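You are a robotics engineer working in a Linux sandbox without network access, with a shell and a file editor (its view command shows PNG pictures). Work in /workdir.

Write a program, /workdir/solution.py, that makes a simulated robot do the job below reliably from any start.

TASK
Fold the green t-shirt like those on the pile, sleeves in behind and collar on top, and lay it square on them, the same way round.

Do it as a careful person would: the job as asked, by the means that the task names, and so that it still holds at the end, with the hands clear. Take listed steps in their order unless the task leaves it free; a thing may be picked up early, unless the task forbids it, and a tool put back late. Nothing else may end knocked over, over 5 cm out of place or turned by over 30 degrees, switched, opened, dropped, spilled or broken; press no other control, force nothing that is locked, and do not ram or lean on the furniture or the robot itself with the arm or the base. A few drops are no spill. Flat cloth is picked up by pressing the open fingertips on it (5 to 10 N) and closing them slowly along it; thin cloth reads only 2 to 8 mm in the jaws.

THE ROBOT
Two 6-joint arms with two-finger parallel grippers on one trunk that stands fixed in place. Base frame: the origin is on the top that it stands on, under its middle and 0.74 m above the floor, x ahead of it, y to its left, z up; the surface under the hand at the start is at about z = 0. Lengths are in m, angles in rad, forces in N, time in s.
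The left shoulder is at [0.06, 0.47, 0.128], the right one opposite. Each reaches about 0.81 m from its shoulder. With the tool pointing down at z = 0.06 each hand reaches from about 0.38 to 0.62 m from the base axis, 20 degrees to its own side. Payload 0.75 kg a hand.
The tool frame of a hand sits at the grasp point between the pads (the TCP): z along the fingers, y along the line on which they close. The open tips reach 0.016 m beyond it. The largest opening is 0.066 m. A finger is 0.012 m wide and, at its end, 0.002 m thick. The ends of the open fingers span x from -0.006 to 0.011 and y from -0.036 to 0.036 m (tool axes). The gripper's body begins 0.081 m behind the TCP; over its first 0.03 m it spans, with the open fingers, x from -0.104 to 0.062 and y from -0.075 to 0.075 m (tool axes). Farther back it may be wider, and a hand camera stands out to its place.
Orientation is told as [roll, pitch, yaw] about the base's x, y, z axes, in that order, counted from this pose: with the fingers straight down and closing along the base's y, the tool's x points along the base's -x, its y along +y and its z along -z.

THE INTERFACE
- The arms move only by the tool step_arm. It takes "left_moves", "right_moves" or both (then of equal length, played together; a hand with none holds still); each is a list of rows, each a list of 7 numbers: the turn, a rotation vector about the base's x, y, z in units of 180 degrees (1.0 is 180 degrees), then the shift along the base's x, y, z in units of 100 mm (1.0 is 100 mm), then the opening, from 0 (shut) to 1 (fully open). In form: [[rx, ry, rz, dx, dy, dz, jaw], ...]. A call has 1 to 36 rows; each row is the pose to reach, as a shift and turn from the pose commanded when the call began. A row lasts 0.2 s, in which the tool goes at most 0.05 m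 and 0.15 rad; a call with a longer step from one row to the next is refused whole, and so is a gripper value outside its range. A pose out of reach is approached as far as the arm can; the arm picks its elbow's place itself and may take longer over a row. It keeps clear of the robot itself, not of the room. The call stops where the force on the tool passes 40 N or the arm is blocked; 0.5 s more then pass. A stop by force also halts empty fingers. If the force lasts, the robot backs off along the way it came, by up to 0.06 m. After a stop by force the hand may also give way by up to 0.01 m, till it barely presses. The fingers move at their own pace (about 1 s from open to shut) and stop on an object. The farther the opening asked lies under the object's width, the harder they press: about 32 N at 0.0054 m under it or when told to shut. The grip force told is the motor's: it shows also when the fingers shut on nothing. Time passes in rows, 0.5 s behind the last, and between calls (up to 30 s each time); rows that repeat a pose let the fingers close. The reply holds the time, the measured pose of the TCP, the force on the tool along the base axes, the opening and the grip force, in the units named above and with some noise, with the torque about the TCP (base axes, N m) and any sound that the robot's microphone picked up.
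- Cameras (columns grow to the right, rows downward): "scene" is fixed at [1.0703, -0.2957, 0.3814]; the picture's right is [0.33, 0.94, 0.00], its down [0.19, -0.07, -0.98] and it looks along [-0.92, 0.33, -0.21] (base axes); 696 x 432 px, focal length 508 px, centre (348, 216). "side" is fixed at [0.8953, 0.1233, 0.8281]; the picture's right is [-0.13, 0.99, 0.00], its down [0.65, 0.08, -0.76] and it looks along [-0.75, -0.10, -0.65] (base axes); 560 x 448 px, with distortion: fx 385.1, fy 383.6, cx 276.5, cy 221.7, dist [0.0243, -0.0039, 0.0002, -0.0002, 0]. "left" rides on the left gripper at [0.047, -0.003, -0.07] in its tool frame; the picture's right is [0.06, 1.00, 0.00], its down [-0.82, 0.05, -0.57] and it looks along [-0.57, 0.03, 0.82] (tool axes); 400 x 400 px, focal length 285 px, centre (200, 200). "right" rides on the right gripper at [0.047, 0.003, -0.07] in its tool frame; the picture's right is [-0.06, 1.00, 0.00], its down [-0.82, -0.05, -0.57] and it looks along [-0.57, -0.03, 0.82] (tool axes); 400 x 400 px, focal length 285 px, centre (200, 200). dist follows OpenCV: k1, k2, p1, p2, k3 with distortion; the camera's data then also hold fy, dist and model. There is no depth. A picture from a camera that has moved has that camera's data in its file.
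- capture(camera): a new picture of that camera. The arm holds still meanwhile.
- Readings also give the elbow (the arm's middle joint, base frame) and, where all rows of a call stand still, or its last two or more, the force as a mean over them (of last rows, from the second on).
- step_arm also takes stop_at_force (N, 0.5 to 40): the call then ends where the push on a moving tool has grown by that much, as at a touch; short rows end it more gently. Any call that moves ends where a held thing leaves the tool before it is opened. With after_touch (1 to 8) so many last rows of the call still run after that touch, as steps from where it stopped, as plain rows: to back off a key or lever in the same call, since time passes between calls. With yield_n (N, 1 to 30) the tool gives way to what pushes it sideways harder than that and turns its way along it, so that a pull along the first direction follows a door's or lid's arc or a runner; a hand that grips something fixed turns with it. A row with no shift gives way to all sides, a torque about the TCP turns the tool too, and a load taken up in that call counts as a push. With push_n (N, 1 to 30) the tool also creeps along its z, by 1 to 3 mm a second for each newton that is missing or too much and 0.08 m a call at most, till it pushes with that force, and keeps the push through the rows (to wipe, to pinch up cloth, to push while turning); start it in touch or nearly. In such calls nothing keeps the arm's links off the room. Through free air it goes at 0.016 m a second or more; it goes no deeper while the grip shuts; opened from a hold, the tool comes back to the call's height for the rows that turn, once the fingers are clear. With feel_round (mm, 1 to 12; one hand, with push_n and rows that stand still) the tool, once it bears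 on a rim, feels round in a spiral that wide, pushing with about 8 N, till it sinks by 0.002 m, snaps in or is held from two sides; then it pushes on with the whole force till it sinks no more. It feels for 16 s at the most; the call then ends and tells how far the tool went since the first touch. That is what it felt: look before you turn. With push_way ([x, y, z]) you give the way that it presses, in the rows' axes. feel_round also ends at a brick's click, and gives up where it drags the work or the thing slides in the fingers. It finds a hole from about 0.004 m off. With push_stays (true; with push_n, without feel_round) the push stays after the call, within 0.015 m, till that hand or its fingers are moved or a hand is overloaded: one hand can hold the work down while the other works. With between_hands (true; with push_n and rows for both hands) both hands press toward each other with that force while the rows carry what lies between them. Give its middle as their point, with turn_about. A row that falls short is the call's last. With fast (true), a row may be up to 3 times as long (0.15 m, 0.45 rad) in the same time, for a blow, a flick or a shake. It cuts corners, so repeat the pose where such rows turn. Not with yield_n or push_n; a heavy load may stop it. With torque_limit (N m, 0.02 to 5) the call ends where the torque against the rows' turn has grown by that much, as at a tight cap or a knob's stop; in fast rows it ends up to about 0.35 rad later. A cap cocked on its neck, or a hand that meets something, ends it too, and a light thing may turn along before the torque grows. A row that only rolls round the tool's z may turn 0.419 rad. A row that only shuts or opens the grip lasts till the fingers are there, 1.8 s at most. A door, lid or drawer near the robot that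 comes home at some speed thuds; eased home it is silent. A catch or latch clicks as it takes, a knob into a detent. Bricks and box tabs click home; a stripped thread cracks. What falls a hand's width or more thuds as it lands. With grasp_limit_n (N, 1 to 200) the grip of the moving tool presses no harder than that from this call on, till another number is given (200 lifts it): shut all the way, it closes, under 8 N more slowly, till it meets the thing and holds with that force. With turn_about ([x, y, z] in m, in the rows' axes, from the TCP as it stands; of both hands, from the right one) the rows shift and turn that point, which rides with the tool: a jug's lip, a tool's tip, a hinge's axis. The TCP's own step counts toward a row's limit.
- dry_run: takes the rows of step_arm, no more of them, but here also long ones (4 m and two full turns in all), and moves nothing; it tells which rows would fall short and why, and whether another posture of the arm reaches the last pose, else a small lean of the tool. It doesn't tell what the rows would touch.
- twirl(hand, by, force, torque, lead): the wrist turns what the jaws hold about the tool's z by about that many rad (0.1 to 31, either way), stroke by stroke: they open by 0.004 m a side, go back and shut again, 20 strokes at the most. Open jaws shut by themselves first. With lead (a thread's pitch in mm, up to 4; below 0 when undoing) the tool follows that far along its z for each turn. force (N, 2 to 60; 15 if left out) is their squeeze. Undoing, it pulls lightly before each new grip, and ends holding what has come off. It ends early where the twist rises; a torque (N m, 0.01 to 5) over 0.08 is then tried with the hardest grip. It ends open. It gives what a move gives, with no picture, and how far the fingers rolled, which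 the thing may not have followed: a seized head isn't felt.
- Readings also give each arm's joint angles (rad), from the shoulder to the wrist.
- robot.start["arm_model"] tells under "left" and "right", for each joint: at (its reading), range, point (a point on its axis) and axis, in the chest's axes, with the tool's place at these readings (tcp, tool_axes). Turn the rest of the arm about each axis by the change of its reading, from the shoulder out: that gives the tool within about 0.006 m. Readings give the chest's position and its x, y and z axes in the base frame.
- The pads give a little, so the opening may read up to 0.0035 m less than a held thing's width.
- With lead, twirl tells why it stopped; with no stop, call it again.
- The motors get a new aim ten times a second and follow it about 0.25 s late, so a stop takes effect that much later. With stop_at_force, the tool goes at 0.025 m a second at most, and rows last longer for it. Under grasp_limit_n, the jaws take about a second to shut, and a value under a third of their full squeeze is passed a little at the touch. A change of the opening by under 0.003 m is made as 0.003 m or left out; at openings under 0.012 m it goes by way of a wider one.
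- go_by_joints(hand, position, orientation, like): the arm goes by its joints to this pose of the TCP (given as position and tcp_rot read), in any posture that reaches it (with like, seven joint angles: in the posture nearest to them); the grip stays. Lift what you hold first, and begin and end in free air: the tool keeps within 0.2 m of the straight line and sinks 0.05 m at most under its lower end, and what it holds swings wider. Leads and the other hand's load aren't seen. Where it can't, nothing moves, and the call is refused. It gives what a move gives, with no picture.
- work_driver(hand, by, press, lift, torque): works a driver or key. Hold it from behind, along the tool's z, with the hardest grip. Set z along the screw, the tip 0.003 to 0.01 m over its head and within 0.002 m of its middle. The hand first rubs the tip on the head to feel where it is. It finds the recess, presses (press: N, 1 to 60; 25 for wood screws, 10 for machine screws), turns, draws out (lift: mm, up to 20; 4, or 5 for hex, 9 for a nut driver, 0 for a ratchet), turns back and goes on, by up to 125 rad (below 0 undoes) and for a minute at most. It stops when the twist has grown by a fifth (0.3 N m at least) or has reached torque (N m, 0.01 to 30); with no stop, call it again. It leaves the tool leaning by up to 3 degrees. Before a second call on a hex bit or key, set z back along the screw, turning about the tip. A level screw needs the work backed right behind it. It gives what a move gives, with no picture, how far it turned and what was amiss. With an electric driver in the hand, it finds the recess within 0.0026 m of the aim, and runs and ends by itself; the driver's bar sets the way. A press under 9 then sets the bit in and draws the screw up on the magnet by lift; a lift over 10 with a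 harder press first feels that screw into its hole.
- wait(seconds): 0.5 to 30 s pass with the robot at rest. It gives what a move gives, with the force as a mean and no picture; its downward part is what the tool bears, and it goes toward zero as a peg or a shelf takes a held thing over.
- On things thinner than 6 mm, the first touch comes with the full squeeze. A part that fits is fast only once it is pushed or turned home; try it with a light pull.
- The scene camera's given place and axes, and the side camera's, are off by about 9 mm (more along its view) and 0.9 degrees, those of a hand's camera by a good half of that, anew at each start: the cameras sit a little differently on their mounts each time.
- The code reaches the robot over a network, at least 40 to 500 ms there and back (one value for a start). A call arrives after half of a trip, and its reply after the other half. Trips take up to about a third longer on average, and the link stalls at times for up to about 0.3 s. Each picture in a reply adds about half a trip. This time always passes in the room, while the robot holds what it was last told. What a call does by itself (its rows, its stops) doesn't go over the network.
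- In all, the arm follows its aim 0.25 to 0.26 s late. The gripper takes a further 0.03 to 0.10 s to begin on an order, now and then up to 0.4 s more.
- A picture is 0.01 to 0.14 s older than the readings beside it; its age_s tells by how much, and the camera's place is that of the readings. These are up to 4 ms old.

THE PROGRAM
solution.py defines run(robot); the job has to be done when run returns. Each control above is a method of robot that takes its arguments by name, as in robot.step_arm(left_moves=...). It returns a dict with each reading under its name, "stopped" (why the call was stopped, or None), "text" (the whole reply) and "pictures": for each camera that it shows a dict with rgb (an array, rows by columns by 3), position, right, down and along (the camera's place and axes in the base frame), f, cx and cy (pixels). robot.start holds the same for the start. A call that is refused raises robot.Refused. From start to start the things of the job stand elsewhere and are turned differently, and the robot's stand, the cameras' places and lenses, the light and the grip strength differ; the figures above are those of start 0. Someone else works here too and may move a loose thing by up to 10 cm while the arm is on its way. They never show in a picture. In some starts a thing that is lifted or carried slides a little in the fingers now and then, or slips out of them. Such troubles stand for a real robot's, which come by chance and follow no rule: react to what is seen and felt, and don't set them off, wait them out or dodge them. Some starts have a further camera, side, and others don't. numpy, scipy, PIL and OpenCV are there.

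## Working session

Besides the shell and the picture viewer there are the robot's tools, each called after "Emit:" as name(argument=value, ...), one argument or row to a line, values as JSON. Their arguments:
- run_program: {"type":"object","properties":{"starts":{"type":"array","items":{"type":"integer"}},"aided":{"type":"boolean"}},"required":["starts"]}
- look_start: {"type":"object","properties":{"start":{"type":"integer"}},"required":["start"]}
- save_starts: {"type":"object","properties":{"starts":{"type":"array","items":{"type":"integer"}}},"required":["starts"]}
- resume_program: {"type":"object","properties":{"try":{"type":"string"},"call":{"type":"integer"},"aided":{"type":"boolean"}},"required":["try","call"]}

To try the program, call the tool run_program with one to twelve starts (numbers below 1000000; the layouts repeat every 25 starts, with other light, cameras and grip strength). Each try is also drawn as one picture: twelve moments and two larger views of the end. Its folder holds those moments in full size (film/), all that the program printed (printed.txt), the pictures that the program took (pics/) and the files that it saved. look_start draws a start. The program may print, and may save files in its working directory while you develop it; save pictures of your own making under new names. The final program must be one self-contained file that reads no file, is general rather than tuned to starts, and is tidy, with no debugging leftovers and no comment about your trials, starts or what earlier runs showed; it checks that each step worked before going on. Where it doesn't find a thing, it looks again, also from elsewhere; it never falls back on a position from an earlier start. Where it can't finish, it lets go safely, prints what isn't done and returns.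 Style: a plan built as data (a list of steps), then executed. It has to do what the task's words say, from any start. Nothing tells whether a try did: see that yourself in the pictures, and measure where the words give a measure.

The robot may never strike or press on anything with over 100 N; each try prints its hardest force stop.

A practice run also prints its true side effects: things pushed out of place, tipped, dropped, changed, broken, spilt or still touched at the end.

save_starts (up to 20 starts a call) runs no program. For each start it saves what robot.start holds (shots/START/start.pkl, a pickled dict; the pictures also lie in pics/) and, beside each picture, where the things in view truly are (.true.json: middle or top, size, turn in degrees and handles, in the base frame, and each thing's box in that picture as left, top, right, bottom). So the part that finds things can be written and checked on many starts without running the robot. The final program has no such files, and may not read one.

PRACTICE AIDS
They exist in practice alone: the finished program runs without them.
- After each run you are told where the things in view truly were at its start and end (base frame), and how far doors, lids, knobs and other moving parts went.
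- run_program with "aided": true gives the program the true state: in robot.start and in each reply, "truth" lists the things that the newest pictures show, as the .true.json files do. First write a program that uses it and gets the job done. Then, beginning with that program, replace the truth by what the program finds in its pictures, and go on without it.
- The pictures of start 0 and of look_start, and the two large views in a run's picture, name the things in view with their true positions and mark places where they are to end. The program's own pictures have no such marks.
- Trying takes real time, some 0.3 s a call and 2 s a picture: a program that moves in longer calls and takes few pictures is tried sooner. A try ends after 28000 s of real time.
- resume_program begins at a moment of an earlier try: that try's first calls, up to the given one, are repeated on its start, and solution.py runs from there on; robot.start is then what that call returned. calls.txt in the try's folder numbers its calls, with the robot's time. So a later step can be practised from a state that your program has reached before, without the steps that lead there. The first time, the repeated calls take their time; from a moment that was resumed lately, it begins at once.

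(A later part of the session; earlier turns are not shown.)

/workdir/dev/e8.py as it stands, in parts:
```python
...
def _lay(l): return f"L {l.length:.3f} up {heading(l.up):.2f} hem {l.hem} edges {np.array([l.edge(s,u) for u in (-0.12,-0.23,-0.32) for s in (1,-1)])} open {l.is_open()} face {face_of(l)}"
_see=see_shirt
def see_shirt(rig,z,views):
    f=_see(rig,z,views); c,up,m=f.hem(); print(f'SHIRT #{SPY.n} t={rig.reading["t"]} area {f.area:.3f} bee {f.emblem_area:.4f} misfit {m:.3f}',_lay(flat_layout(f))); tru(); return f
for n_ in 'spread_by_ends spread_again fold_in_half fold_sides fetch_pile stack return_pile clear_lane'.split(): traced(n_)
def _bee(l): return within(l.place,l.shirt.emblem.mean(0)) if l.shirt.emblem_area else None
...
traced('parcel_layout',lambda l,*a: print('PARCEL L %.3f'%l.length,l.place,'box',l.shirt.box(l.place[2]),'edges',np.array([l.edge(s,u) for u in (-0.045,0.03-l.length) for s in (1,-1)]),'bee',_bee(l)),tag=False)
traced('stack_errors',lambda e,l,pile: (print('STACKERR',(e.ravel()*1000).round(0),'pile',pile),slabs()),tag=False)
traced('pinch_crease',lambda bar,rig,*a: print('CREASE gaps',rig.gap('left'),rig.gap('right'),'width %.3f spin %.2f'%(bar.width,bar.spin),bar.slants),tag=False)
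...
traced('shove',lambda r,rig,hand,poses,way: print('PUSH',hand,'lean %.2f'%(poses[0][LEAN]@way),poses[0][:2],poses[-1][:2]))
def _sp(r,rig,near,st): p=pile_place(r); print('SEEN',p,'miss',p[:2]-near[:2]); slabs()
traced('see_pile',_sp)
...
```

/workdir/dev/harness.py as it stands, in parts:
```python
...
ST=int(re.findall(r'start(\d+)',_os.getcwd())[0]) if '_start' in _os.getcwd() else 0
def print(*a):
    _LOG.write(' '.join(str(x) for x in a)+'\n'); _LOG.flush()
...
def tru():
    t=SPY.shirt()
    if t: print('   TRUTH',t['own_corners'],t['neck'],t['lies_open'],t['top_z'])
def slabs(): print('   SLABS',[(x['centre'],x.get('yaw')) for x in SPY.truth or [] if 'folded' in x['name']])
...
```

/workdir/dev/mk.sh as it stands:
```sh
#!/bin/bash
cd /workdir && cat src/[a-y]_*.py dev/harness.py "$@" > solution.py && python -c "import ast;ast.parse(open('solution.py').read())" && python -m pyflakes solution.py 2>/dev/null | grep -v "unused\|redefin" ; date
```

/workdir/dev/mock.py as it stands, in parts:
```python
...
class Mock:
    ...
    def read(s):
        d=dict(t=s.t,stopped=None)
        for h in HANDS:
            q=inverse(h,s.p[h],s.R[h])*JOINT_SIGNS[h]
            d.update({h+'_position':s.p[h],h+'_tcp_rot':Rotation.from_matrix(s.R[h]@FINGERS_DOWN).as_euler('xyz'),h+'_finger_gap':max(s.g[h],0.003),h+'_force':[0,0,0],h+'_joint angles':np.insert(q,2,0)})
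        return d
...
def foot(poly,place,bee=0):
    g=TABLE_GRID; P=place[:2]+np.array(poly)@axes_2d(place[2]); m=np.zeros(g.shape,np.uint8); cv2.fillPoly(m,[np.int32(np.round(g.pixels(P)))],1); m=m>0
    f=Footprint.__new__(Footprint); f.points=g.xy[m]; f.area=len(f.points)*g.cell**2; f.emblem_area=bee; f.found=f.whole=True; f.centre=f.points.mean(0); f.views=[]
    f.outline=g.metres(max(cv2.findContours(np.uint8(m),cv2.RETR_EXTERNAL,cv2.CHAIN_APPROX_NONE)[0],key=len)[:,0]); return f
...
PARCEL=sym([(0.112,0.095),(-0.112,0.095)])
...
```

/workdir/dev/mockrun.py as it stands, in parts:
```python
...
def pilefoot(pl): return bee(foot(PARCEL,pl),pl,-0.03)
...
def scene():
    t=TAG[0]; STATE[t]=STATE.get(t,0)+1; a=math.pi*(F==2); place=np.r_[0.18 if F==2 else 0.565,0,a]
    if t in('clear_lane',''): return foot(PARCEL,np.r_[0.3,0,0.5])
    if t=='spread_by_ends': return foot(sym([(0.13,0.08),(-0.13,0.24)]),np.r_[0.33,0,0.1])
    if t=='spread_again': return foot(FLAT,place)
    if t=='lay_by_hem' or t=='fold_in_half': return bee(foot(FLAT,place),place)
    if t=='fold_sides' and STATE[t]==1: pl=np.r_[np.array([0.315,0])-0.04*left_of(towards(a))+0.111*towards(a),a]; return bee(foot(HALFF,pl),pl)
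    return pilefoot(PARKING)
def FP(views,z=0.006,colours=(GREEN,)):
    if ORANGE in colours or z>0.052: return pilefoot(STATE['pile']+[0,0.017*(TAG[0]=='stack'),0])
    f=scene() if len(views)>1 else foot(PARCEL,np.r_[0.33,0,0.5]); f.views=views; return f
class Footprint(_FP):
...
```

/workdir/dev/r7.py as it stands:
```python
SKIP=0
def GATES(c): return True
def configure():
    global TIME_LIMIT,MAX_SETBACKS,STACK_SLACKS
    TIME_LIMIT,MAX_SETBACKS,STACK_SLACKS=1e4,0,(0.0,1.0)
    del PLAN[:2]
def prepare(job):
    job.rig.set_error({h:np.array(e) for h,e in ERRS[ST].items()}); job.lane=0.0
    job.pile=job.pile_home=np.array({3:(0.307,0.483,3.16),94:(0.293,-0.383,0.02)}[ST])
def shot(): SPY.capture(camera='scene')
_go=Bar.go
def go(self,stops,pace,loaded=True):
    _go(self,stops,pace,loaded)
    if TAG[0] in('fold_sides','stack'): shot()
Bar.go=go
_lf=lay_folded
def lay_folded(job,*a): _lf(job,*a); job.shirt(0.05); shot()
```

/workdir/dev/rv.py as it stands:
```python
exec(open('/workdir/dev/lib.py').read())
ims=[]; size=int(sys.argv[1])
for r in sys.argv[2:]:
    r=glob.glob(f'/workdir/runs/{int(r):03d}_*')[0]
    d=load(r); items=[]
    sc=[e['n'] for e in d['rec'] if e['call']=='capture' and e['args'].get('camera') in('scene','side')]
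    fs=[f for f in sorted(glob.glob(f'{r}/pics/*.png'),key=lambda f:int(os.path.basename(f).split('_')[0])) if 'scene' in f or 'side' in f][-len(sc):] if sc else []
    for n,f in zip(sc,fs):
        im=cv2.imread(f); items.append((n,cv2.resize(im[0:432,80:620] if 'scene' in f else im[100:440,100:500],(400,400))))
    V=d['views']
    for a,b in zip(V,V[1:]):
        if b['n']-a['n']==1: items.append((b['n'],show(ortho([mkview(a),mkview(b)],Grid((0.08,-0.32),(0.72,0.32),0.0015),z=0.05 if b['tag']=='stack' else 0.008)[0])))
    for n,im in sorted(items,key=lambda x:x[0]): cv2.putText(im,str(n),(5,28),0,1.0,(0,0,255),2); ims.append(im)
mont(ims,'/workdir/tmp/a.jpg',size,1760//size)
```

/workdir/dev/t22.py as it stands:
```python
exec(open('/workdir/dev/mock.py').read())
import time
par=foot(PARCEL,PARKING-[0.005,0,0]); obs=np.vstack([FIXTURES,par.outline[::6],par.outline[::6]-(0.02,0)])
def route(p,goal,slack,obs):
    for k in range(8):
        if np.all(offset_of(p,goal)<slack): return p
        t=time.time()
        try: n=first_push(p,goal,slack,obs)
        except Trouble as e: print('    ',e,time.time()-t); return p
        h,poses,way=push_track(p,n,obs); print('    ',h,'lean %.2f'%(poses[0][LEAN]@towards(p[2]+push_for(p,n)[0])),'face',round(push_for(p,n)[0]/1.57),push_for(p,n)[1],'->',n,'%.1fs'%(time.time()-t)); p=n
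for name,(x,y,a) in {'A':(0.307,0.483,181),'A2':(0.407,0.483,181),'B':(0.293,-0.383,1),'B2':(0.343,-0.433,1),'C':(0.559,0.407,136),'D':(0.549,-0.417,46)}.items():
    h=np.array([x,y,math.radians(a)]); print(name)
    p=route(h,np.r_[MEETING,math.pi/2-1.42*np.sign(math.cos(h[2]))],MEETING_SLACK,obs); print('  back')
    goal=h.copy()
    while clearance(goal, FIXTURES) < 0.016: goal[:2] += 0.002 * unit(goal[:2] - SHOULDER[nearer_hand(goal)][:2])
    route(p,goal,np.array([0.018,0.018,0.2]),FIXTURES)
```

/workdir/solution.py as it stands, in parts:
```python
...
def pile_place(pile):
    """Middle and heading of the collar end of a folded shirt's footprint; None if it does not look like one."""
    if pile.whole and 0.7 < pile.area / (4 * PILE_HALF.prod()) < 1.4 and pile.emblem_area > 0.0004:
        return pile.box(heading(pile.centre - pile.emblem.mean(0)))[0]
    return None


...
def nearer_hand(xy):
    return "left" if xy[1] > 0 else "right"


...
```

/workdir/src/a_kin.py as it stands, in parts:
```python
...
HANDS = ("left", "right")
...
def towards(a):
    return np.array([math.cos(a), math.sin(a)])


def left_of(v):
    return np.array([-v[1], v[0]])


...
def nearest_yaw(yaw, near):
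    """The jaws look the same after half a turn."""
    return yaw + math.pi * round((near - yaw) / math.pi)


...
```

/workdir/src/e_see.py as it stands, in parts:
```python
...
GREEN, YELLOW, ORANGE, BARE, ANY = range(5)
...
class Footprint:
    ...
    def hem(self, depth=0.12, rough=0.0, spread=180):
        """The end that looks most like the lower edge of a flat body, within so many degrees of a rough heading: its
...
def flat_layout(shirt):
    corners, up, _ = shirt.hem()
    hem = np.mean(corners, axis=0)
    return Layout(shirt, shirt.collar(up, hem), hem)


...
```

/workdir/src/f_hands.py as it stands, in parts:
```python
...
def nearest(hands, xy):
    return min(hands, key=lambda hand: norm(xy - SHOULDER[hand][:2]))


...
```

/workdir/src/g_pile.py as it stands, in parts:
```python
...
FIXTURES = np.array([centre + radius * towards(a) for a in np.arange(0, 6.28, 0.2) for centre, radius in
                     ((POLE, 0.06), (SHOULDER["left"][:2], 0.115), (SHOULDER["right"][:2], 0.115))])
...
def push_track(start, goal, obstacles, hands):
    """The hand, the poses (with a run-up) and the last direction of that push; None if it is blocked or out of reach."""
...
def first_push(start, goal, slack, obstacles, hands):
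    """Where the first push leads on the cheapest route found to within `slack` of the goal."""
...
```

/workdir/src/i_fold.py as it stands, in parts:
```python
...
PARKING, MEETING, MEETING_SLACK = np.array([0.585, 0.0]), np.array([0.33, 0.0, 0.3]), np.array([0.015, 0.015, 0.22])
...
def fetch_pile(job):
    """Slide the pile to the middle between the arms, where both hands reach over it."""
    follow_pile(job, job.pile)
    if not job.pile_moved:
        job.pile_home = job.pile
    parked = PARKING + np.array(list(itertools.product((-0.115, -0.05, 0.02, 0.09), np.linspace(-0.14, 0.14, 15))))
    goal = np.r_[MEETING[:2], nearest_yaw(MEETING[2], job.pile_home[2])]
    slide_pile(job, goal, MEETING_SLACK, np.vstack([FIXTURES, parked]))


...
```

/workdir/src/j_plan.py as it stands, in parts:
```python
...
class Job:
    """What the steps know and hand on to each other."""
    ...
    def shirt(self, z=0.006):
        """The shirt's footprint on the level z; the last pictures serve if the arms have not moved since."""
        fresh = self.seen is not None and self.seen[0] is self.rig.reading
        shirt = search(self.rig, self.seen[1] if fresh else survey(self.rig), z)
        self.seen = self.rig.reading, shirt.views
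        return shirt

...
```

```bash
cd /workdir; sed -i 's/np.array(\[0.315, -0.015, 0.3\])/np.array([0.33, 0.0, 0.3])/; s/middle = np.array(\[0.295, 0.0\])/middle = np.array([0.315, 0.0])/' src/i_fold.py; sed -i 's/np.array(\[0.295,0\])/np.array([0.315,0])/' dev/t21.py; time python dev/t21.py
```

```text
side 1 half 0.0 apart [0.14  0.14  0.14  0.146 0.125 0.125 0.119] pole 0.082 low 0.059 clip [0.354 0.   ] t 17 leans [0.4 0. ] [0.4 0. ]
  sides 0 apart [0.032 0.032 0.032 0.024 0.042 0.042 0.046] pole 0.061 low 0.046 clip [0 0] t 21 leans [ 0.3  -0.15] [0.3  0.35]
     stack [0.33 0.   0.3 ] apart [0.06  0.108 0.046 0.038 0.038 0.042 0.038 0.049 0.052] pole 0.063 low 0.046 clip [0 0] t 25 leans [-0.05 -0.33] [ 0.43 -0.14]
     again apart [0.072 0.093 0.064 0.061 0.061 0.063 0.065 0.072 0.074] pole 0.054 low 0.115 clip [0 0] t 22 leans [-0.05 -0.33] [ 0.27 -0.1 ]
  sides 0.1 apart [0.032 0.032 0.032 0.025 0.042 0.042 0.046] pole 0.053 low 0.046 clip [0 0] t 21 leans [ 0.3  -0.15] [0.3  0.35]
     stack [0.355 0.027 0.62 ] apart [0.06  0.108 0.045 0.037 0.037 0.042 0.041 0.048 0.052] pole 0.075 low 0.046 clip [0 0] t 24 leans [ 0.05 -0.33] [ 0.46 -0.04]
     again apart [0.063 0.105 0.06  0.057 0.057 0.06  0.065 0.069 0.069] pole 0.060 low 0.115 clip [0 0] t 20 leans [ 0.05 -0.33] [ 0.3  -0.16]
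  sides -0.1 apart [0.034 0.034 0.034 0.026 0.044 0.044 0.048] pole 0.068 low 0.046 clip [0 0] t 21 leans [ 0.3  -0.15] [0.3  0.35]
     stack [ 0.355 -0.027 -0.02 ] apart [0.062 0.109 0.046 0.039 0.039 0.044 0.021 0.054 0.059] pole 0.084 low 0.046 clip [0 0] t 26 leans [-0.16 -0.3 ] [ 0.43 -0.05]
     again apart [0.077 0.083 0.063 0.06  0.06  0.06  0.05  0.075 0.077] pole 0.082 low 0.115 clip [0 0] t 23 leans [-0.16 -0.3 ] [0.25 0.01]
  sides 0 apart [0.032 0.032 0.032 0.024 0.042 0.042 0.046] pole 0.061 low 0.046 clip [0 0] t 21 leans [ 0.3  -0.15] [0.3  0.35]
     stack [ 0.305  0.027 -0.02 ] apart [0.06  0.108 0.046 0.038 0.038 0.042 0.042 0.062 0.064] pole 0.041 low 0.046 clip [0 0] t 26 leans [-0.16 -0.3 ] [0.46 0.17]
     again apart [0.081 0.092 0.066 0.062 0.062 0.067 0.068 0.08  0.081] pole 0.035 low 0.111 clip [0 0] t 22 leans [-0.16 -0.3 ] [0.27 0.2 ]
  sides 0 apart [0.032 0.032 0.032 0.024 0.042 0.042 0.046] pole 0.061 low 0.046 clip [0 0] t 21 leans [ 0.3  -0.15] [0.3  0.35]
     stack [ 0.355  0.027 -0.02 ] apart [0.06  0.108 0.046 0.038 0.038 0.042 0.034 0.067 0.07 ] pole 0.074 low 0.046 clip [0 0] t 26 leans [-0.16 -0.3 ] [0.5  0.19]
     again apart [0.088 0.097 0.068 0.063 0.063 0.068 0.063 0.084 0.085] pole 0.073 low 0.109 clip [0 0] t 22 leans [-0.16 -0.3 ] [0.32 0.24]
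side 1 half 3.1 apart [0.14  0.14  0.14  0.146 0.152 0.152 0.154] pole 0.109 low 0.068 clip [0 0] t 17 leans [-0.4  0. ] [-0.33  0.07]
  sides 0 apart [0.025 0.027 0.028 0.025 0.043 0.043 0.046] pole 0.060 low 0.035 clip [0 0] t 21 leans [ 0.3  -0.47] [0.3  0.47]
     stack [0.33 0.   0.3 ] apart [0.066 0.12  0.048 0.042 0.042 0.045 0.032 0.051 0.052] pole 0.041 low 0.035 clip [0 0] t 26 leans [-0.36 -0.43] [ 0.54 -0.15]
     again apart [0.074 0.095 0.056 0.061 0.065 0.059 0.04  0.057 0.058] pole 0.047 low 0.080 clip [0 0] t 22 leans [-0.25 -0.39] [ 0.27 -0.1 ]
  sides 0.1 apart [0.021 0.022 0.022 0.021 0.037 0.037 0.039] pole 0.068 low 0.035 clip [0 0] t 21 leans [ 0.3  -0.47] [0.3  0.42]
     stack [0.355 0.027 0.62 ] apart [0.059 0.119 0.047 0.042 0.042 0.045 0.037 0.05  0.052] pole 0.051 low 0.035 clip [0 0] t 24 leans [-0.21 -0.52] [0.56 0.03]
     again apart [0.07  0.102 0.053 0.058 0.062 0.056 0.047 0.054 0.051] pole 0.042 low 0.080 clip [0 0] t 20 leans [-0.11 -0.45] [ 0.3  -0.16]
  sides -0.1 apart [0.028 0.03  0.03  0.029 0.045 0.045 0.048] pole 0.052 low 0.035 clip [0 0] t 21 leans [ 0.3  -0.47] [0.3  0.47]
     stack [ 0.355 -0.027 -0.02 ] apart [0.068 0.121 0.049 0.044 0.044 0.047 0.016 0.048 0.052] pole 0.060 low 0.035 clip [0.078 0.   ] t 27 leans [-0.42 -0.35] [ 0.54 -0.08]
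     again apart [0.081 0.089 0.049 0.054 0.057 0.025 0.016 0.06  0.058] pole 0.082 low 0.083 clip [0 0] t 22 leans [-0.34 -0.31] [0.25 0.01]
  sides 0 apart [0.025 0.027 0.028 0.025 0.043 0.043 0.046] pole 0.060 low 0.035 clip [0 0] t 21 leans [ 0.3  -0.47] [0.3  0.47]
     stack [ 0.305  0.027 -0.02 ] apart [0.066 0.12  0.048 0.042 0.042 0.045 0.03  0.064 0.067] pole 0.017 low 0.035 clip [0 0] t 26 leans [-0.48 -0.29] [0.57 0.16]
     again apart [0.083 0.093 0.059 0.064 0.069 0.047 0.04  0.067 0.06 ] pole 0.034 low 0.080 clip [0 0] t 22 leans [-0.36 -0.29] [0.27 0.2 ]
  sides 0 apart [0.025 0.027 0.028 0.025 0.043 0.043 0.046] pole 0.060 low 0.035 clip [0 0] t 21 leans [ 0.3  -0.47] [0.3  0.47]
     stack [ 0.355  0.027 -0.02 ] apart [0.066 0.12  0.048 0.042 0.042 0.045 0.016 0.069 0.073] pole 0.051 low 0.035 clip [0 0] t 26 leans [-0.48 -0.29] [0.61 0.17]
     again apart [0.09  0.096 0.061 0.067 0.07  0.039 0.03  0.071 0.064] pole 0.073 low 0.080 clip [0 0] t 22 leans [-0.36 -0.29] [0.32 0.24]
side -1 half 0.0 apart [0.14  0.14  0.14  0.146 0.125 0.125 0.119] pole 0.082 low 0.059 clip [0.354 0.   ] t 17 leans [0.4 0. ] [0.4 0. ]
  sides 0 apart [0.033 0.036 0.037 0.031 0.043 0.043 0.046] pole 0.036 low 0.035 clip [0 0] t 21 leans [ 0.3  -0.47] [0.3  0.47]
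     stack [0.33  0.    3.442] apart [0.066 0.12  0.047 0.052 0.057 0.05  0.035 0.048 0.045] pole 0.073 low 0.039 clip [0 0] t 27 leans [-0.05 -0.33] [ 0.42 -0.18]
     again apart [0.044 0.056 0.039 0.043 0.046 0.049 0.042 0.055 0.052] pole 0.069 low 0.090 clip [0 0] t 24 leans [-0.05 -0.33] [ 0.42 -0.18]
  sides 0.1 apart [0.029 0.031 0.033 0.028 0.039 0.039 0.043] pole 0.043 low 0.035 clip [0 0] t 21 leans [ 0.3  -0.47] [0.3  0.42]
     stack [0.355 0.027 3.762] apart [0.063 0.116 0.042 0.047 0.051 0.05  0.043 0.049 0.046] pole 0.102 low 0.043 clip [0 0] t 26 leans [ 0.05 -0.33] [ 0.46 -0.04]
     again apart [0.045 0.06  0.041 0.044 0.048 0.05  0.051 0.056 0.053] pole 0.097 low 0.090 clip [0 0] t 23 leans [ 0.05 -0.33] [ 0.46 -0.04]
  sides -0.1 apart [0.036 0.037 0.037 0.032 0.043 0.043 0.046] pole 0.028 low 0.035 clip [0 0] t 21 leans [ 0.3  -0.47] [0.3  0.47]
     stack [ 0.355 -0.027  3.122] apart [0.066 0.12  0.046 0.052 0.056 0.05  0.007 0.054 0.051] pole 0.101 low 0.039 clip [0 0] t 28 leans [-0.16 -0.3 ] [ 0.39 -0.2 ]
     again apart [0.047 0.053 0.03  0.034 0.042 0.03  0.009 0.049 0.046] pole 0.098 low 0.091 clip [0 0] t 24 leans [-0.06 -0.3 ] [ 0.38 -0.21]
  sides 0 apart [0.033 0.036 0.037 0.031 0.043 0.043 0.046] pole 0.036 low 0.035 clip [0 0] t 21 leans [ 0.3  -0.47] [0.3  0.47]
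     stack [0.305 0.027 3.122] apart [0.066 0.12  0.047 0.052 0.057 0.05  0.036 0.062 0.061] pole 0.057 low 0.039 clip [0 0] t 28 leans [-0.16 -0.3 ] [0.43 0.01]
     again apart [0.056 0.07  0.049 0.054 0.059 0.058 0.042 0.067 0.066] pole 0.054 low 0.092 clip [0 0] t 24 leans [-0.16 -0.3 ] [0.43 0.01]
  sides 0 apart [0.033 0.036 0.037 0.031 0.043 0.043 0.046] pole 0.036 low 0.035 clip [0 0] t 21 leans [ 0.3  -0.47] [0.3  0.47]
     stack [0.355 0.027 3.122] apart [0.066 0.12  0.047 0.052 0.057 0.05  0.029 0.068 0.067] pole 0.090 low 0.039 clip [0 0] t 28 leans [-0.16 -0.3 ] [0.47 0.05]
     again apart [0.063 0.073 0.055 0.06  0.066 0.056 0.035 0.072 0.072] pole 0.086 low 0.087 clip [0 0] t 23 leans [-0.16 -0.3 ] [0.47 0.04]
side -1 half 3.1 apart [0.14  0.14  0.14  0.146 0.152 0.152 0.154] pole 0.109 low 0.068 clip [0 0] t 17 leans [-0.33 -0.07] [-0.4  0. ]
  sides 0 apart [0.032 0.032 0.032 0.023 0.042 0.042 0.039] pole 0.085 low 0.046 clip [0 0] t 21 leans [ 0.3  -0.15] [0.3  0.35]
     stack [0.33  0.    3.442] apart [0.038 0.083 0.032 0.036 0.04  0.042 0.035 0.048 0.045] pole 0.073 low 0.049 clip [0 0] t 29 leans [-0.05 -0.33] [ 0.42 -0.18]
     again apart [0.044 0.056 0.039 0.043 0.046 0.049 0.042 0.055 0.052] pole 0.069 low 0.090 clip [0 0] t 24 leans [-0.05 -0.33] [ 0.42 -0.18]
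  sides 0.1 apart [0.034 0.034 0.034 0.023 0.044 0.044 0.04 ] pole 0.077 low 0.046 clip [0 0] t 21 leans [ 0.3  -0.15] [0.3  0.35]
     stack [0.355 0.027 3.762] apart [0.04  0.084 0.033 0.037 0.041 0.043 0.043 0.049 0.046] pole 0.102 low 0.049 clip [0 0] t 28 leans [ 0.05 -0.33] [ 0.46 -0.04]
     again apart [0.045 0.06  0.041 0.044 0.048 0.05  0.051 0.056 0.053] pole 0.097 low 0.090 clip [0 0] t 23 leans [ 0.05 -0.33] [ 0.46 -0.04]
  sides -0.1 apart [0.032 0.032 0.032 0.023 0.042 0.042 0.039] pole 0.092 low 0.046 clip [0 0] t 21 leans [ 0.3  -0.15] [0.3  0.35]
     stack [ 0.355 -0.027  3.122] apart [0.038 0.083 0.031 0.035 0.039 0.041 0.007 0.054 0.051] pole 0.101 low 0.049 clip [0 0] t 30 leans [-0.16 -0.3 ] [ 0.39 -0.2 ]
     again apart [0.047 0.053 0.03  0.034 0.042 0.03  0.009 0.049 0.046] pole 0.098 low 0.091 clip [0 0] t 24 leans [-0.06 -0.3 ] [ 0.38 -0.21]
  sides 0 apart [0.032 0.032 0.032 0.023 0.042 0.042 0.039] pole 0.085 low 0.046 clip [0 0] t 21 leans [ 0.3  -0.15] [0.3  0.35]
     stack [0.305 0.027 3.122] apart [0.038 0.083 0.032 0.036 0.04  0.042 0.036 0.062 0.061] pole 0.057 low 0.049 clip [0 0] t 30 leans [-0.16 -0.3 ] [0.43 0.01]
     again apart [0.056 0.07  0.049 0.054 0.059 0.058 0.042 0.067 0.066] pole 0.054 low 0.092 clip [0 0] t 24 leans [-0.16 -0.3 ] [0.43 0.01]
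  sides 0 apart [0.032 0.032 0.032 0.023 0.042 0.042 0.039] pole 0.085 low 0.046 clip [0 0] t 21 leans [ 0.3  -0.15] [0.3  0.35]
     stack [0.355 0.027 3.122] apart [0.038 0.083 0.032 0.036 0.04  0.042 0.029 0.068 0.067] pole 0.089 low 0.049 clip [0 0] t 30 leans [-0.16 -0.3 ] [0.47 0.05]
     again apart [0.063 0.073 0.055 0.06  0.066 0.057 0.035 0.072 0.072] pole 0.086 low 0.087 clip [0 0] t 24 leans [-0.16 -0.3 ] [0.47 0.04]
real	0m20.896s
user	0m20.981s
sys	0m0.083s
```

```bash
cd /workdir; python - <<'E'
s=open('dev/e8.py').read()
a=s.index("_see=see_shirt"); b=s.index("for n_ in 'spread_by_ends")
s=s[:a]+'''_shirt=Job.shirt
def shirt_(self,z=0.006):
    f=_shirt(self,z); c,up,m=f.hem(); print(f'SHIRT #{SPY.n} t={self.rig.reading["t"]} area {f.area:.3f} bee {f.emblem_area:.4f} misfit {m:.3f}',_lay(flat_layout(f))); tru(); return f
Job.shirt=shirt_
'''+s[b:]
s=s.replace("lambda e,l,pile: (print('STACKERR',(e.ravel()*1000).round(0),'pile',pile),slabs())","lambda e,l,pile,side: (print('STACKERR',(e.ravel()*1000).round(0),'pile',pile),slabs(),tru())")
s=s.replace("def _sp(r,rig,near,st): p=pile_place(r); print('SEEN',p,'miss',p[:2]-near[:2]); slabs()","def _sp(r,rig,views,st,rough=None): print('SEEN',r[0],'area %.4f'%r[1].area); slabs()")
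open('dev/e8.py','w').write(s)
s=open('dev/r7.py').read()
s=s.replace("[ST])\ndef shot","[ST]); job.side=-np.sign(job.pile[1])\ndef shot")
s=s.replace("def lay_folded(job,*a): _lf(job,*a); job.shirt(0.05); shot()","def lay_folded(job,*a): _lf(job,*a); shot()")
s=s.replace("(0.0,1.0)","(0.0,0.0,1.0)")
open('dev/r7.py','w').write(s)
s=open('dev/t22.py').read()
s=s.replace("def route(p,goal,slack,obs):","def route(p,goal,slack,obs,hands):").replace("first_push(p,goal,slack,obs)","first_push(p,goal,slack,obs,hands)").replace("push_track(p,n,obs)","push_track(p,n,obs,hands)")
s=s.replace("p=route(h,np.r_[MEETING,math.pi/2-1.42*np.sign(math.cos(h[2]))],MEETING_SLACK,obs)","p=route(h,np.r_[MEETING[:2],nearest_yaw(MEETING[2],h[2])],MEETING_SLACK,obs,[nearest(HANDS,h[:2])])")
s=s.replace("nearer_hand(goal)","nearest(HANDS,goal[:2])").replace("route(p,goal,np.array([0.018,0.018,0.2]),FIXTURES)","route(p,goal,np.array([0.01,0.01,0.12]),FIXTURES,HANDS)")
s=s.replace("par=foot(PARCEL,PARKING-[0.005,0,0]); obs=np.vstack([FIXTURES,par.outline[::6],par.outline[::6]-(0.02,0)])","obs=np.vstack([FIXTURES,PARKING + np.array(list(itertools.product((-0.115, -0.05, 0.02, 0.09), np.linspace(-0.14, 0.14, 15))))])")
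open('dev/t22.py','w').write(s)
E
time python dev/t22.py
```

```text
A
     left lean 0.35 face 1 [ 0.001 -0.095] -> [0.33  0.    3.233] 0.0s
  back
     right lean 0.45 face 3 [0.    0.095] -> [0.309 0.229 3.233] 0.1s
     left lean 0.35 face 3 [0.008 0.095] -> [0.307 0.483 3.159] 0.0s
A2
     left lean 0.35 face 1 [-0.    -0.095] -> [0.411 0.253 3.159] 0.4s
     left lean 0.15 face 0 [-0.115 -0.035] -> [0.312 0.237 3.439] 0.0s
     left lean 0.35 face 1 [-0.022 -0.095] -> [0.33  0.    3.233] 0.0s
  back
     right lean 0.35 face 3 [0.023 0.095] -> [0.357 0.228 2.819] 0.7s
     left lean 0.35 face 3 [-0.012  0.095] -> [0.407 0.483 3.159] 0.0s
B
     right lean 0.35 face 1 [-0.008 -0.095] -> [ 0.316 -0.014  0.091] 0.0s
  back
     left lean 0.35 face 3 [0.    0.095] -> [ 0.334 -0.213  0.091] 0.1s
     right lean 0.35 face 3 [0.025 0.095] -> [ 0.314 -0.379 -0.097] 0.0s
B2
     right lean 0.35 face 1 [-0.    -0.095] -> [0.33  0.    0.091] 0.0s
  back
     left lean 0.45 face 3 [0.    0.095] -> [ 0.351 -0.229  0.091] 0.1s
     right lean 0.35 face 3 [0.013 0.095] -> [ 0.343 -0.433  0.017] 0.0s
C
     left lean 0.05 face 1 [ 0.035 -0.095] -> [0.539 0.385 2.458] 4.5s
     left lean 0.05 face 1 [ 0.    -0.095] -> [0.52  0.361 2.458] 1.9s
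     left lean 0.05 face 1 [-0.035 -0.095] -> [0.447 0.293 2.178] 0.4s
     left lean 0.35 face 1 [ 0.043 -0.095] -> [0.316 0.    3.233] 0.0s
  back
     right lean 0.45 face 3 [0.035 0.095] -> [0.368 0.224 2.589] 0.0s
     left lean 0.35 face 3 [0.022 0.095] -> [0.55  0.407 2.374] 0.0s
D
     right lean 0.05 face 1 [-0.035 -0.095] -> [ 0.528 -0.395  0.719] 1.2s
     right lean 0.05 face 1 [ 0.01  -0.095] -> [ 0.43  -0.295  0.831] 0.2s
     right lean 0.35 face 1 [-0.035 -0.095] -> [ 0.326 -0.125  0.271] 0.0s
     right lean 0.35 face 1 [-0.029 -0.095] -> [ 0.316 -0.014  0.091] 0.0s
  back
     left lean 0.45 face 3 [-0.023  0.095] -> [ 0.383 -0.234  0.505] 0.1s
     right lean 0.35 face 3 [-0.023  0.095] -> [ 0.549 -0.417  0.803] 0.0s
real	0m10.352s
user	0m10.469s
sys	0m0.052s
```

```bash
cd /workdir; sed -i 's/    goal = np.r_\[MEETING\[:2\], nearest_yaw(MEETING\[2\], job.pile_home\[2\])\]/    goal = MEETING + (0.0, 0.0, math.pi * (job.side < 0))/' src/i_fold.py; grep -n "goal = " src/i_fold.py
python - <<'E'
s=open('/workdir/dev/mockrun.py').read()
s=s.replace("pl=np.r_[np.array([0.315,0])-0.04*left_of(towards(a))","pl=np.r_[np.array([0.315,0])-0.04*(3-2*F)*left_of(towards(a))")
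s=s.replace("    return pilefoot(PARKING)","    return pilefoot(np.r_[PARKING,(3-2*F)*math.pi/2])")
s=s.replace("    if ORANGE in colours or z>0.052: return pilefoot(STATE['pile']+[0,0.017*(TAG[0]=='stack'),0])","    if ORANGE in colours or z>0.052: f=pilefoot(STATE['pile']+[0,0.017*(TAG[0]=='stack'),0]); f.views=views; return f")
s=s.replace("f=scene() if len(views)>1 else","f=scene() if len(views)>1 or TAG[0]=='stack' else")
open('/workdir/dev/mockrun.py','w').write(s)
E
dev/mk.sh dev/err.py dev/e8.py dev/r7.py; python dev/mockrun.py 2 | tail; grep -v "^  #\|off(mm" tmp/log.txt | tail -60
```

```text
110:    goal = MEETING + (0.0, 0.0, math.pi * (job.side < 0))
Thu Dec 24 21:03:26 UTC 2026
>> fold_sides
SHIRT #62 t=123.99999999999997 area 0.076 bee 0.0030 misfit 0.215 L 0.219 up 0.68 hem [ 0.256 -0.119] edges [0.174 0.159 0.069 0.162 0.    0.   ] open False face 1
>> half_layout [-1. -0.]
HALF L 0.223 [ 0.205 -0.039 -3.038] edges [0.175 0.183 0.228 0.195] top [-0.004 -0.025] bee [-0.138  0.015]
>> pinch_crease 0.0 0.048
CREASE gaps 0.003 0.003 width 0.166 spin 1.47 {'left': np.float64(0.15), 'right': np.float64(0.35)}
>> fetch_pile
>> see_pile False 3.16
SEEN [0.307 0.483 3.143] area 0.0434
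   SLABS []
>> shove left [ 0.091 -0.996]
PUSH left lean 0.35 [0.304 0.618] [0.318 0.099]
>> see_pile False 3.232592653589793
SEEN [0.33  0.    3.206] area 0.0429
   SLABS []
>> stack
>> parcel_layout [-0. -1.]
PARCEL L 0.226 [ 0.587 -0.113 -1.553] box (array([ 0.583,  0.   , -1.553]), array([0.113, 0.096]), np.float64(0.0030143375053752614)) edges [0.093 0.097 0.096 0.094] bee [-0.143  0.   ]
>> pinch_crease 0.0 0.048
CREASE gaps 0.003 0.003 width 0.172 spin -1.55 {'left': np.float64(0.15), 'right': np.float64(0.35)}
>> parcel_layout [-0.998 -0.065]
PARCEL L 0.225 [ 0.218  0.011 -3.077] box (array([ 0.33 ,  0.017, -3.077]), array([0.112, 0.096]), np.float64(0.0026568429933902654)) edges [0.099 0.094 0.095 0.097] bee [-0.142  0.   ]
>> stack_errors [0.33  0.    3.206] -1.0
STACKERR [ -2.  -5.  -2.   0.  17.  21. -13. -17.] pile [0.33  0.    3.206]
   SLABS []
>> pinch_crease 0.042 0.048
CREASE gaps 0.003 0.003 width 0.179 spin -0.16 {'left': np.float64(0.15), 'right': np.float64(0.35)}
>> parcel_layout [-0.998 -0.065]
PARCEL L 0.225 [ 0.218  0.011 -3.077] box (array([ 0.33 ,  0.017, -3.077]), array([0.112, 0.096]), np.float64(0.0026568429933902654)) edges [0.099 0.094 0.095 0.097] bee [-0.142  0.   ]
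>> stack_errors [0.33  0.    3.206] -1.0
STACKERR [ -2.  -5.  -2.   0.  17.  21. -13. -17.] pile [0.33  0.    3.206]
   SLABS []
>> pinch_crease 0.042 0.048
CREASE gaps 0.003 0.003 width 0.186 spin -0.15 {'left': np.float64(0.15), 'right': np.float64(0.35)}
>> parcel_layout [-0.998 -0.065]
PARCEL L 0.225 [ 0.218  0.011 -3.077] box (array([ 0.33 ,  0.017, -3.077]), array([0.112, 0.096]), np.float64(0.0026568429933902654)) edges [0.099 0.094 0.095 0.097] bee [-0.142  0.   ]
>> stack_errors [0.33  0.    3.206] -1.0
STACKERR [ -2.  -5.  -2.   0.  17.  21. -13. -17.] pile [0.33  0.    3.206]
   SLABS []
>> parcel_layout [-0.998 -0.065]
PARCEL L 0.225 [ 0.218  0.011 -3.077] box (array([ 0.33 ,  0.017, -3.077]), array([0.112, 0.096]), np.float64(0.0026568429933902654)) edges [0.099 0.094 0.095 0.097] bee [-0.142  0.   ]
>> stack_errors [0.33  0.    3.206] -1.0
STACKERR [ -2.  -5.  -2.   0.  17.  21. -13. -17.] pile [0.33  0.    3.206]
   SLABS []
>> return_pile
>> see_pile True 3.2064127148098778
SEEN [0.33  0.    3.206] area 0.0429
   SLABS []
>> shove right [-0.065  0.998]
PUSH right lean 0.45 [ 0.339 -0.136] [0.322 0.128]
>> see_pile True 3.2064127148098778
SEEN [0.316 0.23  3.172] area 0.0434
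   SLABS []
>> shove left [-0.001  1.   ]
PUSH left lean 0.35 [0.32  0.095] [0.307 0.383]
>> see_pile True 3.142546707480057
SEEN [0.307 0.483 3.143] area 0.0434
   SLABS []
END 289.70000000000005 2.799046277999878
   SLABS []
```

Emit:
resume_program(
  try="019_start3",
  call=111,
  aided=true,
)

```text
start 3: the program ran to its end; ended at 640 s after 172 calls; force stops 0; side effects: none; picture: runs/025_start3/film.png
truly, at the start (base frame, m): green t-shirt middle [0.324, -0.153, 0.029], its own corners (two of the hem, then the upper outer ends) [[0.372, -0.141, 0.001], [0.324, -0.14, 0.001], [0.27, -0.075, 0.002], [0.345, -0.254, 0.005]], the middle of its top edge [0.273, -0.176, 0.002], 21% lying open; folded t-shirt middle [0.307, 0.483, 0.031], turned 91.0 degrees; folded t-shirt middle [0.309, 0.48, 0.01], turned 89.0 degrees
truly, at the end (base frame, m): green t-shirt middle [0.332, 0.48, 0.048], its own corners (two of the hem, then the upper outer ends) [[0.269, 0.459, 0.043], [0.243, 0.518, 0.043], [0.312, 0.454, 0.051], [0.331, 0.487, 0.043]], the middle of its top edge [0.206, 0.487, 0.044], 31% lying open; folded t-shirt middle [0.312, 0.503, 0.031], turned 89.0 degrees; folded t-shirt middle [0.313, 0.489, 0.01], turned 89.0 degrees
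```

View /workdir/runs/025_start3/film.png

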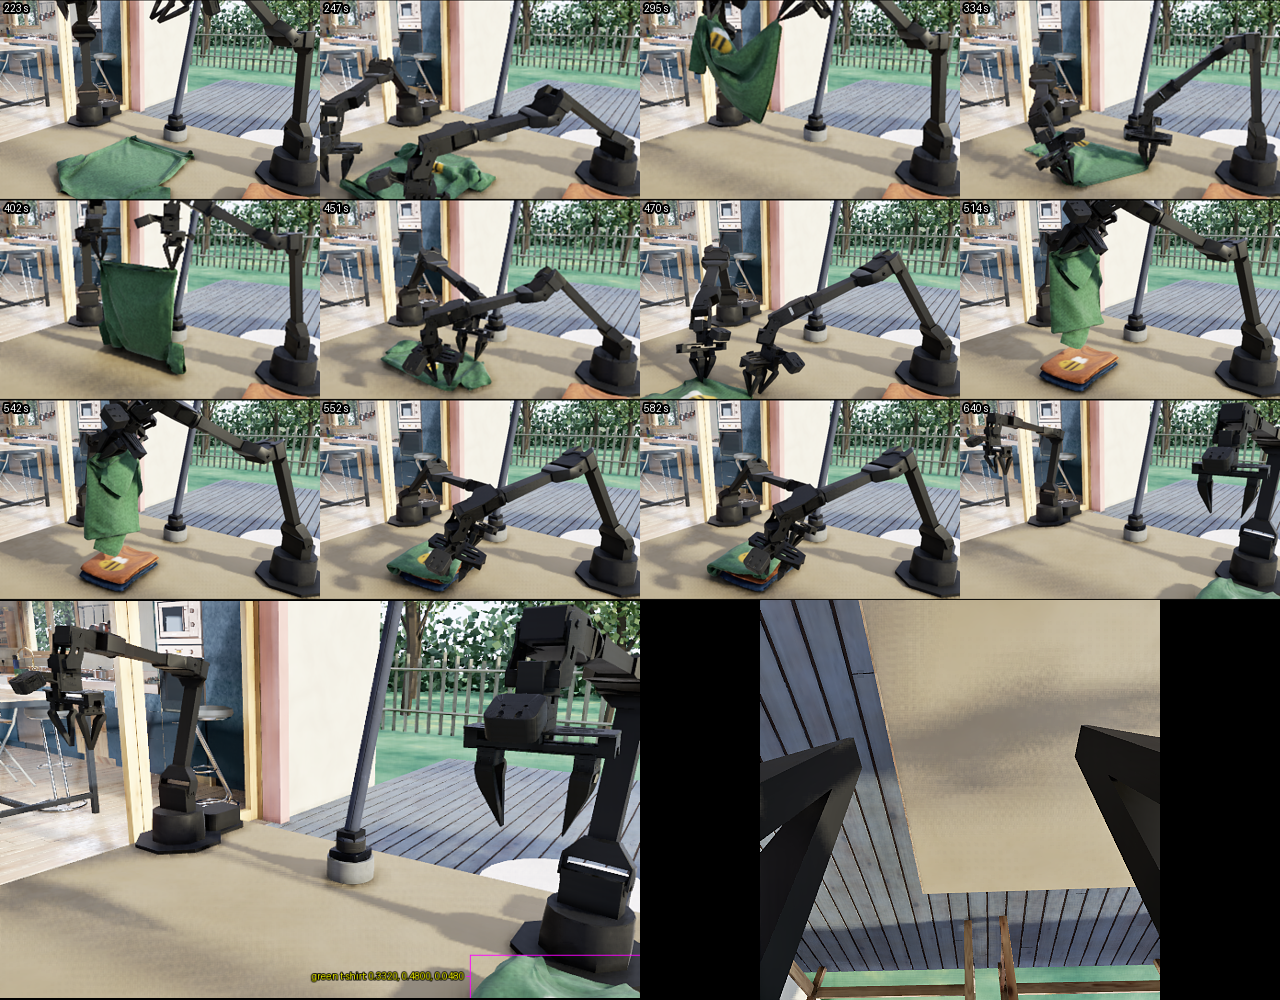

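```bash
cd /workdir; grep -v "^  #\|off(mm" runs/025_start3/log.txt | cut -c1-260 | tail -90; python dev/rv.py 350 25
```

```text
SHIRT #14 t=251.6 area 0.086 bee 0.0026 misfit 0.177 L 0.291 up 0.80 hem [ 0.321 -0.082] edges [0.208 0.073 0.162 0.119 0.086 0.143] open False face 1
   TRUTH [[0.501, 0.115, 0.012], [0.43, 0.271, 0.003], [0.292, 0.174, 0.007], [0.393, -0.204, 0.002]] [0.232, -0.024, 0.002] 0.58 0.058
>> spread_by_ends 1
      TEXT ['right hand out of reach, approached as far as the arm can: row 3 (row 3: joint 5 at its end (1 is at the shoulder); short by 0.008 m and 0.017 rad)']
      ENDED 1
SHIRT #43 t=321.1 area 0.087 bee 0.0025 misfit 0.047 L 0.306 up -2.04 hem [0.318 0.123] edges [0.151 0.076 0.157 0.142 0.029 0.133] open False face -1
   TRUTH [[0.431, 0.054, 0.005], [0.182, 0.186, 0.014], [0.314, -0.034, 0.008], [0.343, -0.265, 0.002]] [0.211, -0.194, 0.004] 0.61 0.046
>> lay_by_hem True
HEMLAY (0.145, array([1., 0.])) True
SHIRT #54 t=354.4 area 0.113 bee 0.0000 misfit 0.058 L 0.383 up 0.05 hem [0.121 0.013] edges [0.141 0.204 0.124 0.181 0.139 0.158] open True face -1
   TRUTH [[0.147, -0.133, 0.019], [0.132, 0.152, 0.02], [0.412, 0.138, 0.008], [0.338, -0.119, 0.001]] [0.495, -0.066, 0.004] 0.76 0.033
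>> lay_by_hem True
HEMLAY (0.59, array([-1., -0.])) True
SHIRT #65 t=381.9 area 0.105 bee 0.0027 misfit 0.105 L 0.362 up 3.00 hem [ 0.614 -0.042] edges [0.216 0.11  0.156 0.136 0.134 0.143] open False face 1
   TRUTH [[0.6, -0.18, 0.011], [0.611, 0.084, 0.003], [0.268, 0.108, 0.013], [0.329, -0.22, 0.001]] [0.232, -0.085, 0.018] 0.71 0.045
>> lay_by_hem False
HEMLAY (0.59, array([-1., -0.])) False
SHIRT #77 t=413.0 area 0.138 bee 0.0032 misfit 0.055 L 0.422 up -3.10 hem [ 0.605 -0.007] edges [0.209 0.219 0.155 0.165 0.157 0.162] open True face 1
   TRUTH [[0.599, -0.169, 0.008], [0.596, 0.127, 0.002], [0.255, 0.191, 0.011], [0.263, -0.233, 0.004]] [0.179, -0.03, 0.005] 0.92 0.032
>> fold_in_half
SHIRT #77 t=413.0 area 0.138 bee 0.0032 misfit 0.055 L 0.422 up -3.10 hem [ 0.605 -0.007] edges [0.209 0.219 0.155 0.165 0.157 0.162] open True face 1
   TRUTH [[0.599, -0.169, 0.008], [0.596, 0.127, 0.002], [0.255, 0.191, 0.011], [0.263, -0.233, 0.004]] [0.179, -0.03, 0.005] 0.92 0.032
>> pinch_crease 0.0 0.04
CREASE gaps 0.0044 0.0032 width 0.299 spin -0.04 {'left': np.float64(0.0), 'right': np.float64(0.0)}
>> fold_sides
SHIRT #88 t=443.9 area 0.077 bee 0.0034 misfit 0.199 L 0.220 up -0.68 hem [0.264 0.048] edges [0.143 0.172 0.157 0.078 0.    0.   ] open False face 1
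   TRUTH [[0.236, -0.202, 0.007], [0.227, 0.098, 0.007], [0.317, 0.162, 0.007], [0.321, -0.233, 0.001]] [0.205, -0.051, 0.004] 0.53 0.033
>> half_layout [-1. -0.]
HALF L 0.226 [ 0.207 -0.047 -3.014] edges [0.184 0.191 0.207 0.191] top [-0.014 -0.033] bee [-0.155  0.013]
>> pinch_crease 0.0 0.048
CREASE gaps 0.0051 0.0061 width 0.157 spin 1.44 {'left': np.float64(0.15), 'right': np.float64(0.35)}
>> fetch_pile
>> see_pile False 3.16
SEEN [0.313 0.49  3.195] area 0.0360
   SLABS [([0.307, 0.483, 0.031], 91.0), ([0.309, 0.48, 0.01], 89.0)]
>> shove left [ 0.091 -0.996]
PUSH left lean 0.35 [0.308 0.625] [0.323 0.1  ]
>> see_pile False 3.232592653589793
SEEN [0.347 0.007 3.294] area 0.0368
   SLABS [([0.334, -0.003, 0.01], 96.0), ([0.334, 0.0, 0.031], 96.0)]
>> stack
>> parcel_layout [-0. -1.]
PARCEL L 0.229 [ 0.612 -0.116 -1.475] box (array([ 0.582, -0.004, -1.475]), array([0.114, 0.091]), np.float64(0.010844150295376082)) edges [0.074 0.085 0.067 0.115] bee [-0.146 -0.   ]
>> pinch_crease 0.0 0.048
CREASE gaps 0.0072 0.0053 width 0.163 spin -1.50 {'left': np.float64(0.15), 'right': np.float64(0.35)}
>> parcel_layout [-0.988 -0.152]
PARCEL L 0.222 [ 0.234 -0.033 -2.946] box (array([ 0.342, -0.008, -2.946]), array([0.111, 0.101]), np.float64(0.014531590919538054)) edges [0.086 0.091 0.102 0.111] bee [-0.149  0.   ]
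>> stack_errors [0.347 0.007 3.294] -1.0
STACKERR [  1.  15.  -9. -12. -22.   3.  12.  22.] pile [0.347 0.007 3.294]
   SLABS [([0.334, 0.0, 0.031], 96.0), ([0.334, -0.003, 0.01], 96.0)]
   TRUTH [[0.267, -0.039, 0.043], [0.259, 0.019, 0.043], [0.349, -0.033, 0.053], [0.333, -0.009, 0.043]] [0.223, -0.023, 0.043] 0.31 0.071
>> pinch_crease 0.042 0.048
CREASE gaps 0.0072 0.0044 width 0.150 spin -0.05 {'left': np.float64(0.15), 'right': np.float64(0.35)}
>> parcel_layout [-0.988 -0.152]
PARCEL L 0.220 [ 0.251 -0.025 -2.902] box (array([ 0.358, -0.003, -2.902]), array([0.11 , 0.103]), np.float64(0.012748076288847512)) edges [0.098 0.082 0.113 0.107] bee [-0.15  0.  ]
>> stack_errors [0.347 0.007 3.294] -1.0
STACKERR [-12.  -6.   1.  10. -24.  13.  14.  19.] pile [0.347 0.007 3.294]
   SLABS [([0.334, 0.001, 0.031], 96.0), ([0.334, -0.003, 0.01], 96.0)]
   TRUTH [[0.291, -0.038, 0.043], [0.272, 0.019, 0.043], [0.362, -0.029, 0.05], [0.353, -0.004, 0.042]] [0.239, -0.022, 0.043] 0.31 0.07
>> pinch_crease 0.042 0.048
CREASE gaps 0.0059 0.004 width 0.155 spin -0.18 {'left': np.float64(0.15), 'right': np.float64(0.35)}
>> parcel_layout [-0.988 -0.152]
PARCEL L 0.219 [ 0.243 -0.022 -2.946] box (array([ 0.352, -0.008, -2.946]), array([0.11 , 0.099]), np.float64(0.01161522320835666)) edges [0.096 0.065 0.11  0.097] bee [-0.15 -0.  ]
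>> stack_errors [0.347 0.007 3.294] -1.0
STACKERR [ -5.   0.  -4.  -0. -40.  -2.  11.  21.] pile [0.347 0.007 3.294]
   SLABS [([0.334, 0.002, 0.031], 95.0), ([0.334, -0.003, 0.01], 96.0)]
   TRUTH [[0.296, -0.044, 0.043], [0.265, 0.014, 0.043], [0.339, -0.046, 0.051], [0.354, -0.011, 0.043]] [0.233, -0.021, 0.043] 0.31 0.067
>> parcel_layout [-0.988 -0.152]
PARCEL L 0.218 [ 0.245 -0.025 -2.928] box (array([ 0.352, -0.007, -2.928]), array([0.109, 0.099]), np.float64(0.010113758526740929)) edges [0.103 0.1   0.107 0.096] bee [-0.149 -0.   ]
>> stack_errors [0.347 0.007 3.294] -1.0
STACKERR [-3. -1. -5. -0. -9. -4. 19. 17.] pile [0.347 0.007 3.294]
   SLABS []
   TRUTH [[0.296, -0.045, 0.043], [0.264, 0.01, 0.043], [0.339, -0.047, 0.051], [0.354, -0.011, 0.043]] [0.231, -0.025, 0.044] 0.31 0.066
>> return_pile
>> see_pile True 3.2936791774095946
SEEN [ 0.35  -0.003  3.276] area 0.0440
   SLABS [([0.334, 0.002, 0.031], 95.0), ([0.334, -0.003, 0.01], 96.0)]
>> shove right [-0.134  0.991]
PUSH right lean 0.45 [ 0.369 -0.139] [0.333 0.124]
>> see_pile True 3.2762258848896515
SEEN [0.334 0.218 3.206] area 0.0436
   SLABS [([0.321, 0.224, 0.031], 93.0), ([0.321, 0.209, 0.01], 94.0)]
>> shove left [-0.053  0.999]
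PUSH left lean 0.35 [0.345 0.083] [0.32 0.39]
>> see_pile True 3.194906585039887
SEEN [0.321 0.495 3.125] area 0.0437
   SLABS [([0.312, 0.503, 0.031], 89.0), ([0.313, 0.489, 0.01], 89.0)]
END 639.9 2142.6659741401672
   TRUTH [[0.269, 0.459, 0.043], [0.243, 0.518, 0.043], [0.312, 0.454, 0.051], [0.331, 0.487, 0.043]] [0.206, 0.487, 0.044] 0.31 0.066
   SLABS [([0.312, 0.503, 0.031], 89.0), ([0.313, 0.489, 0.01], 89.0)]
```

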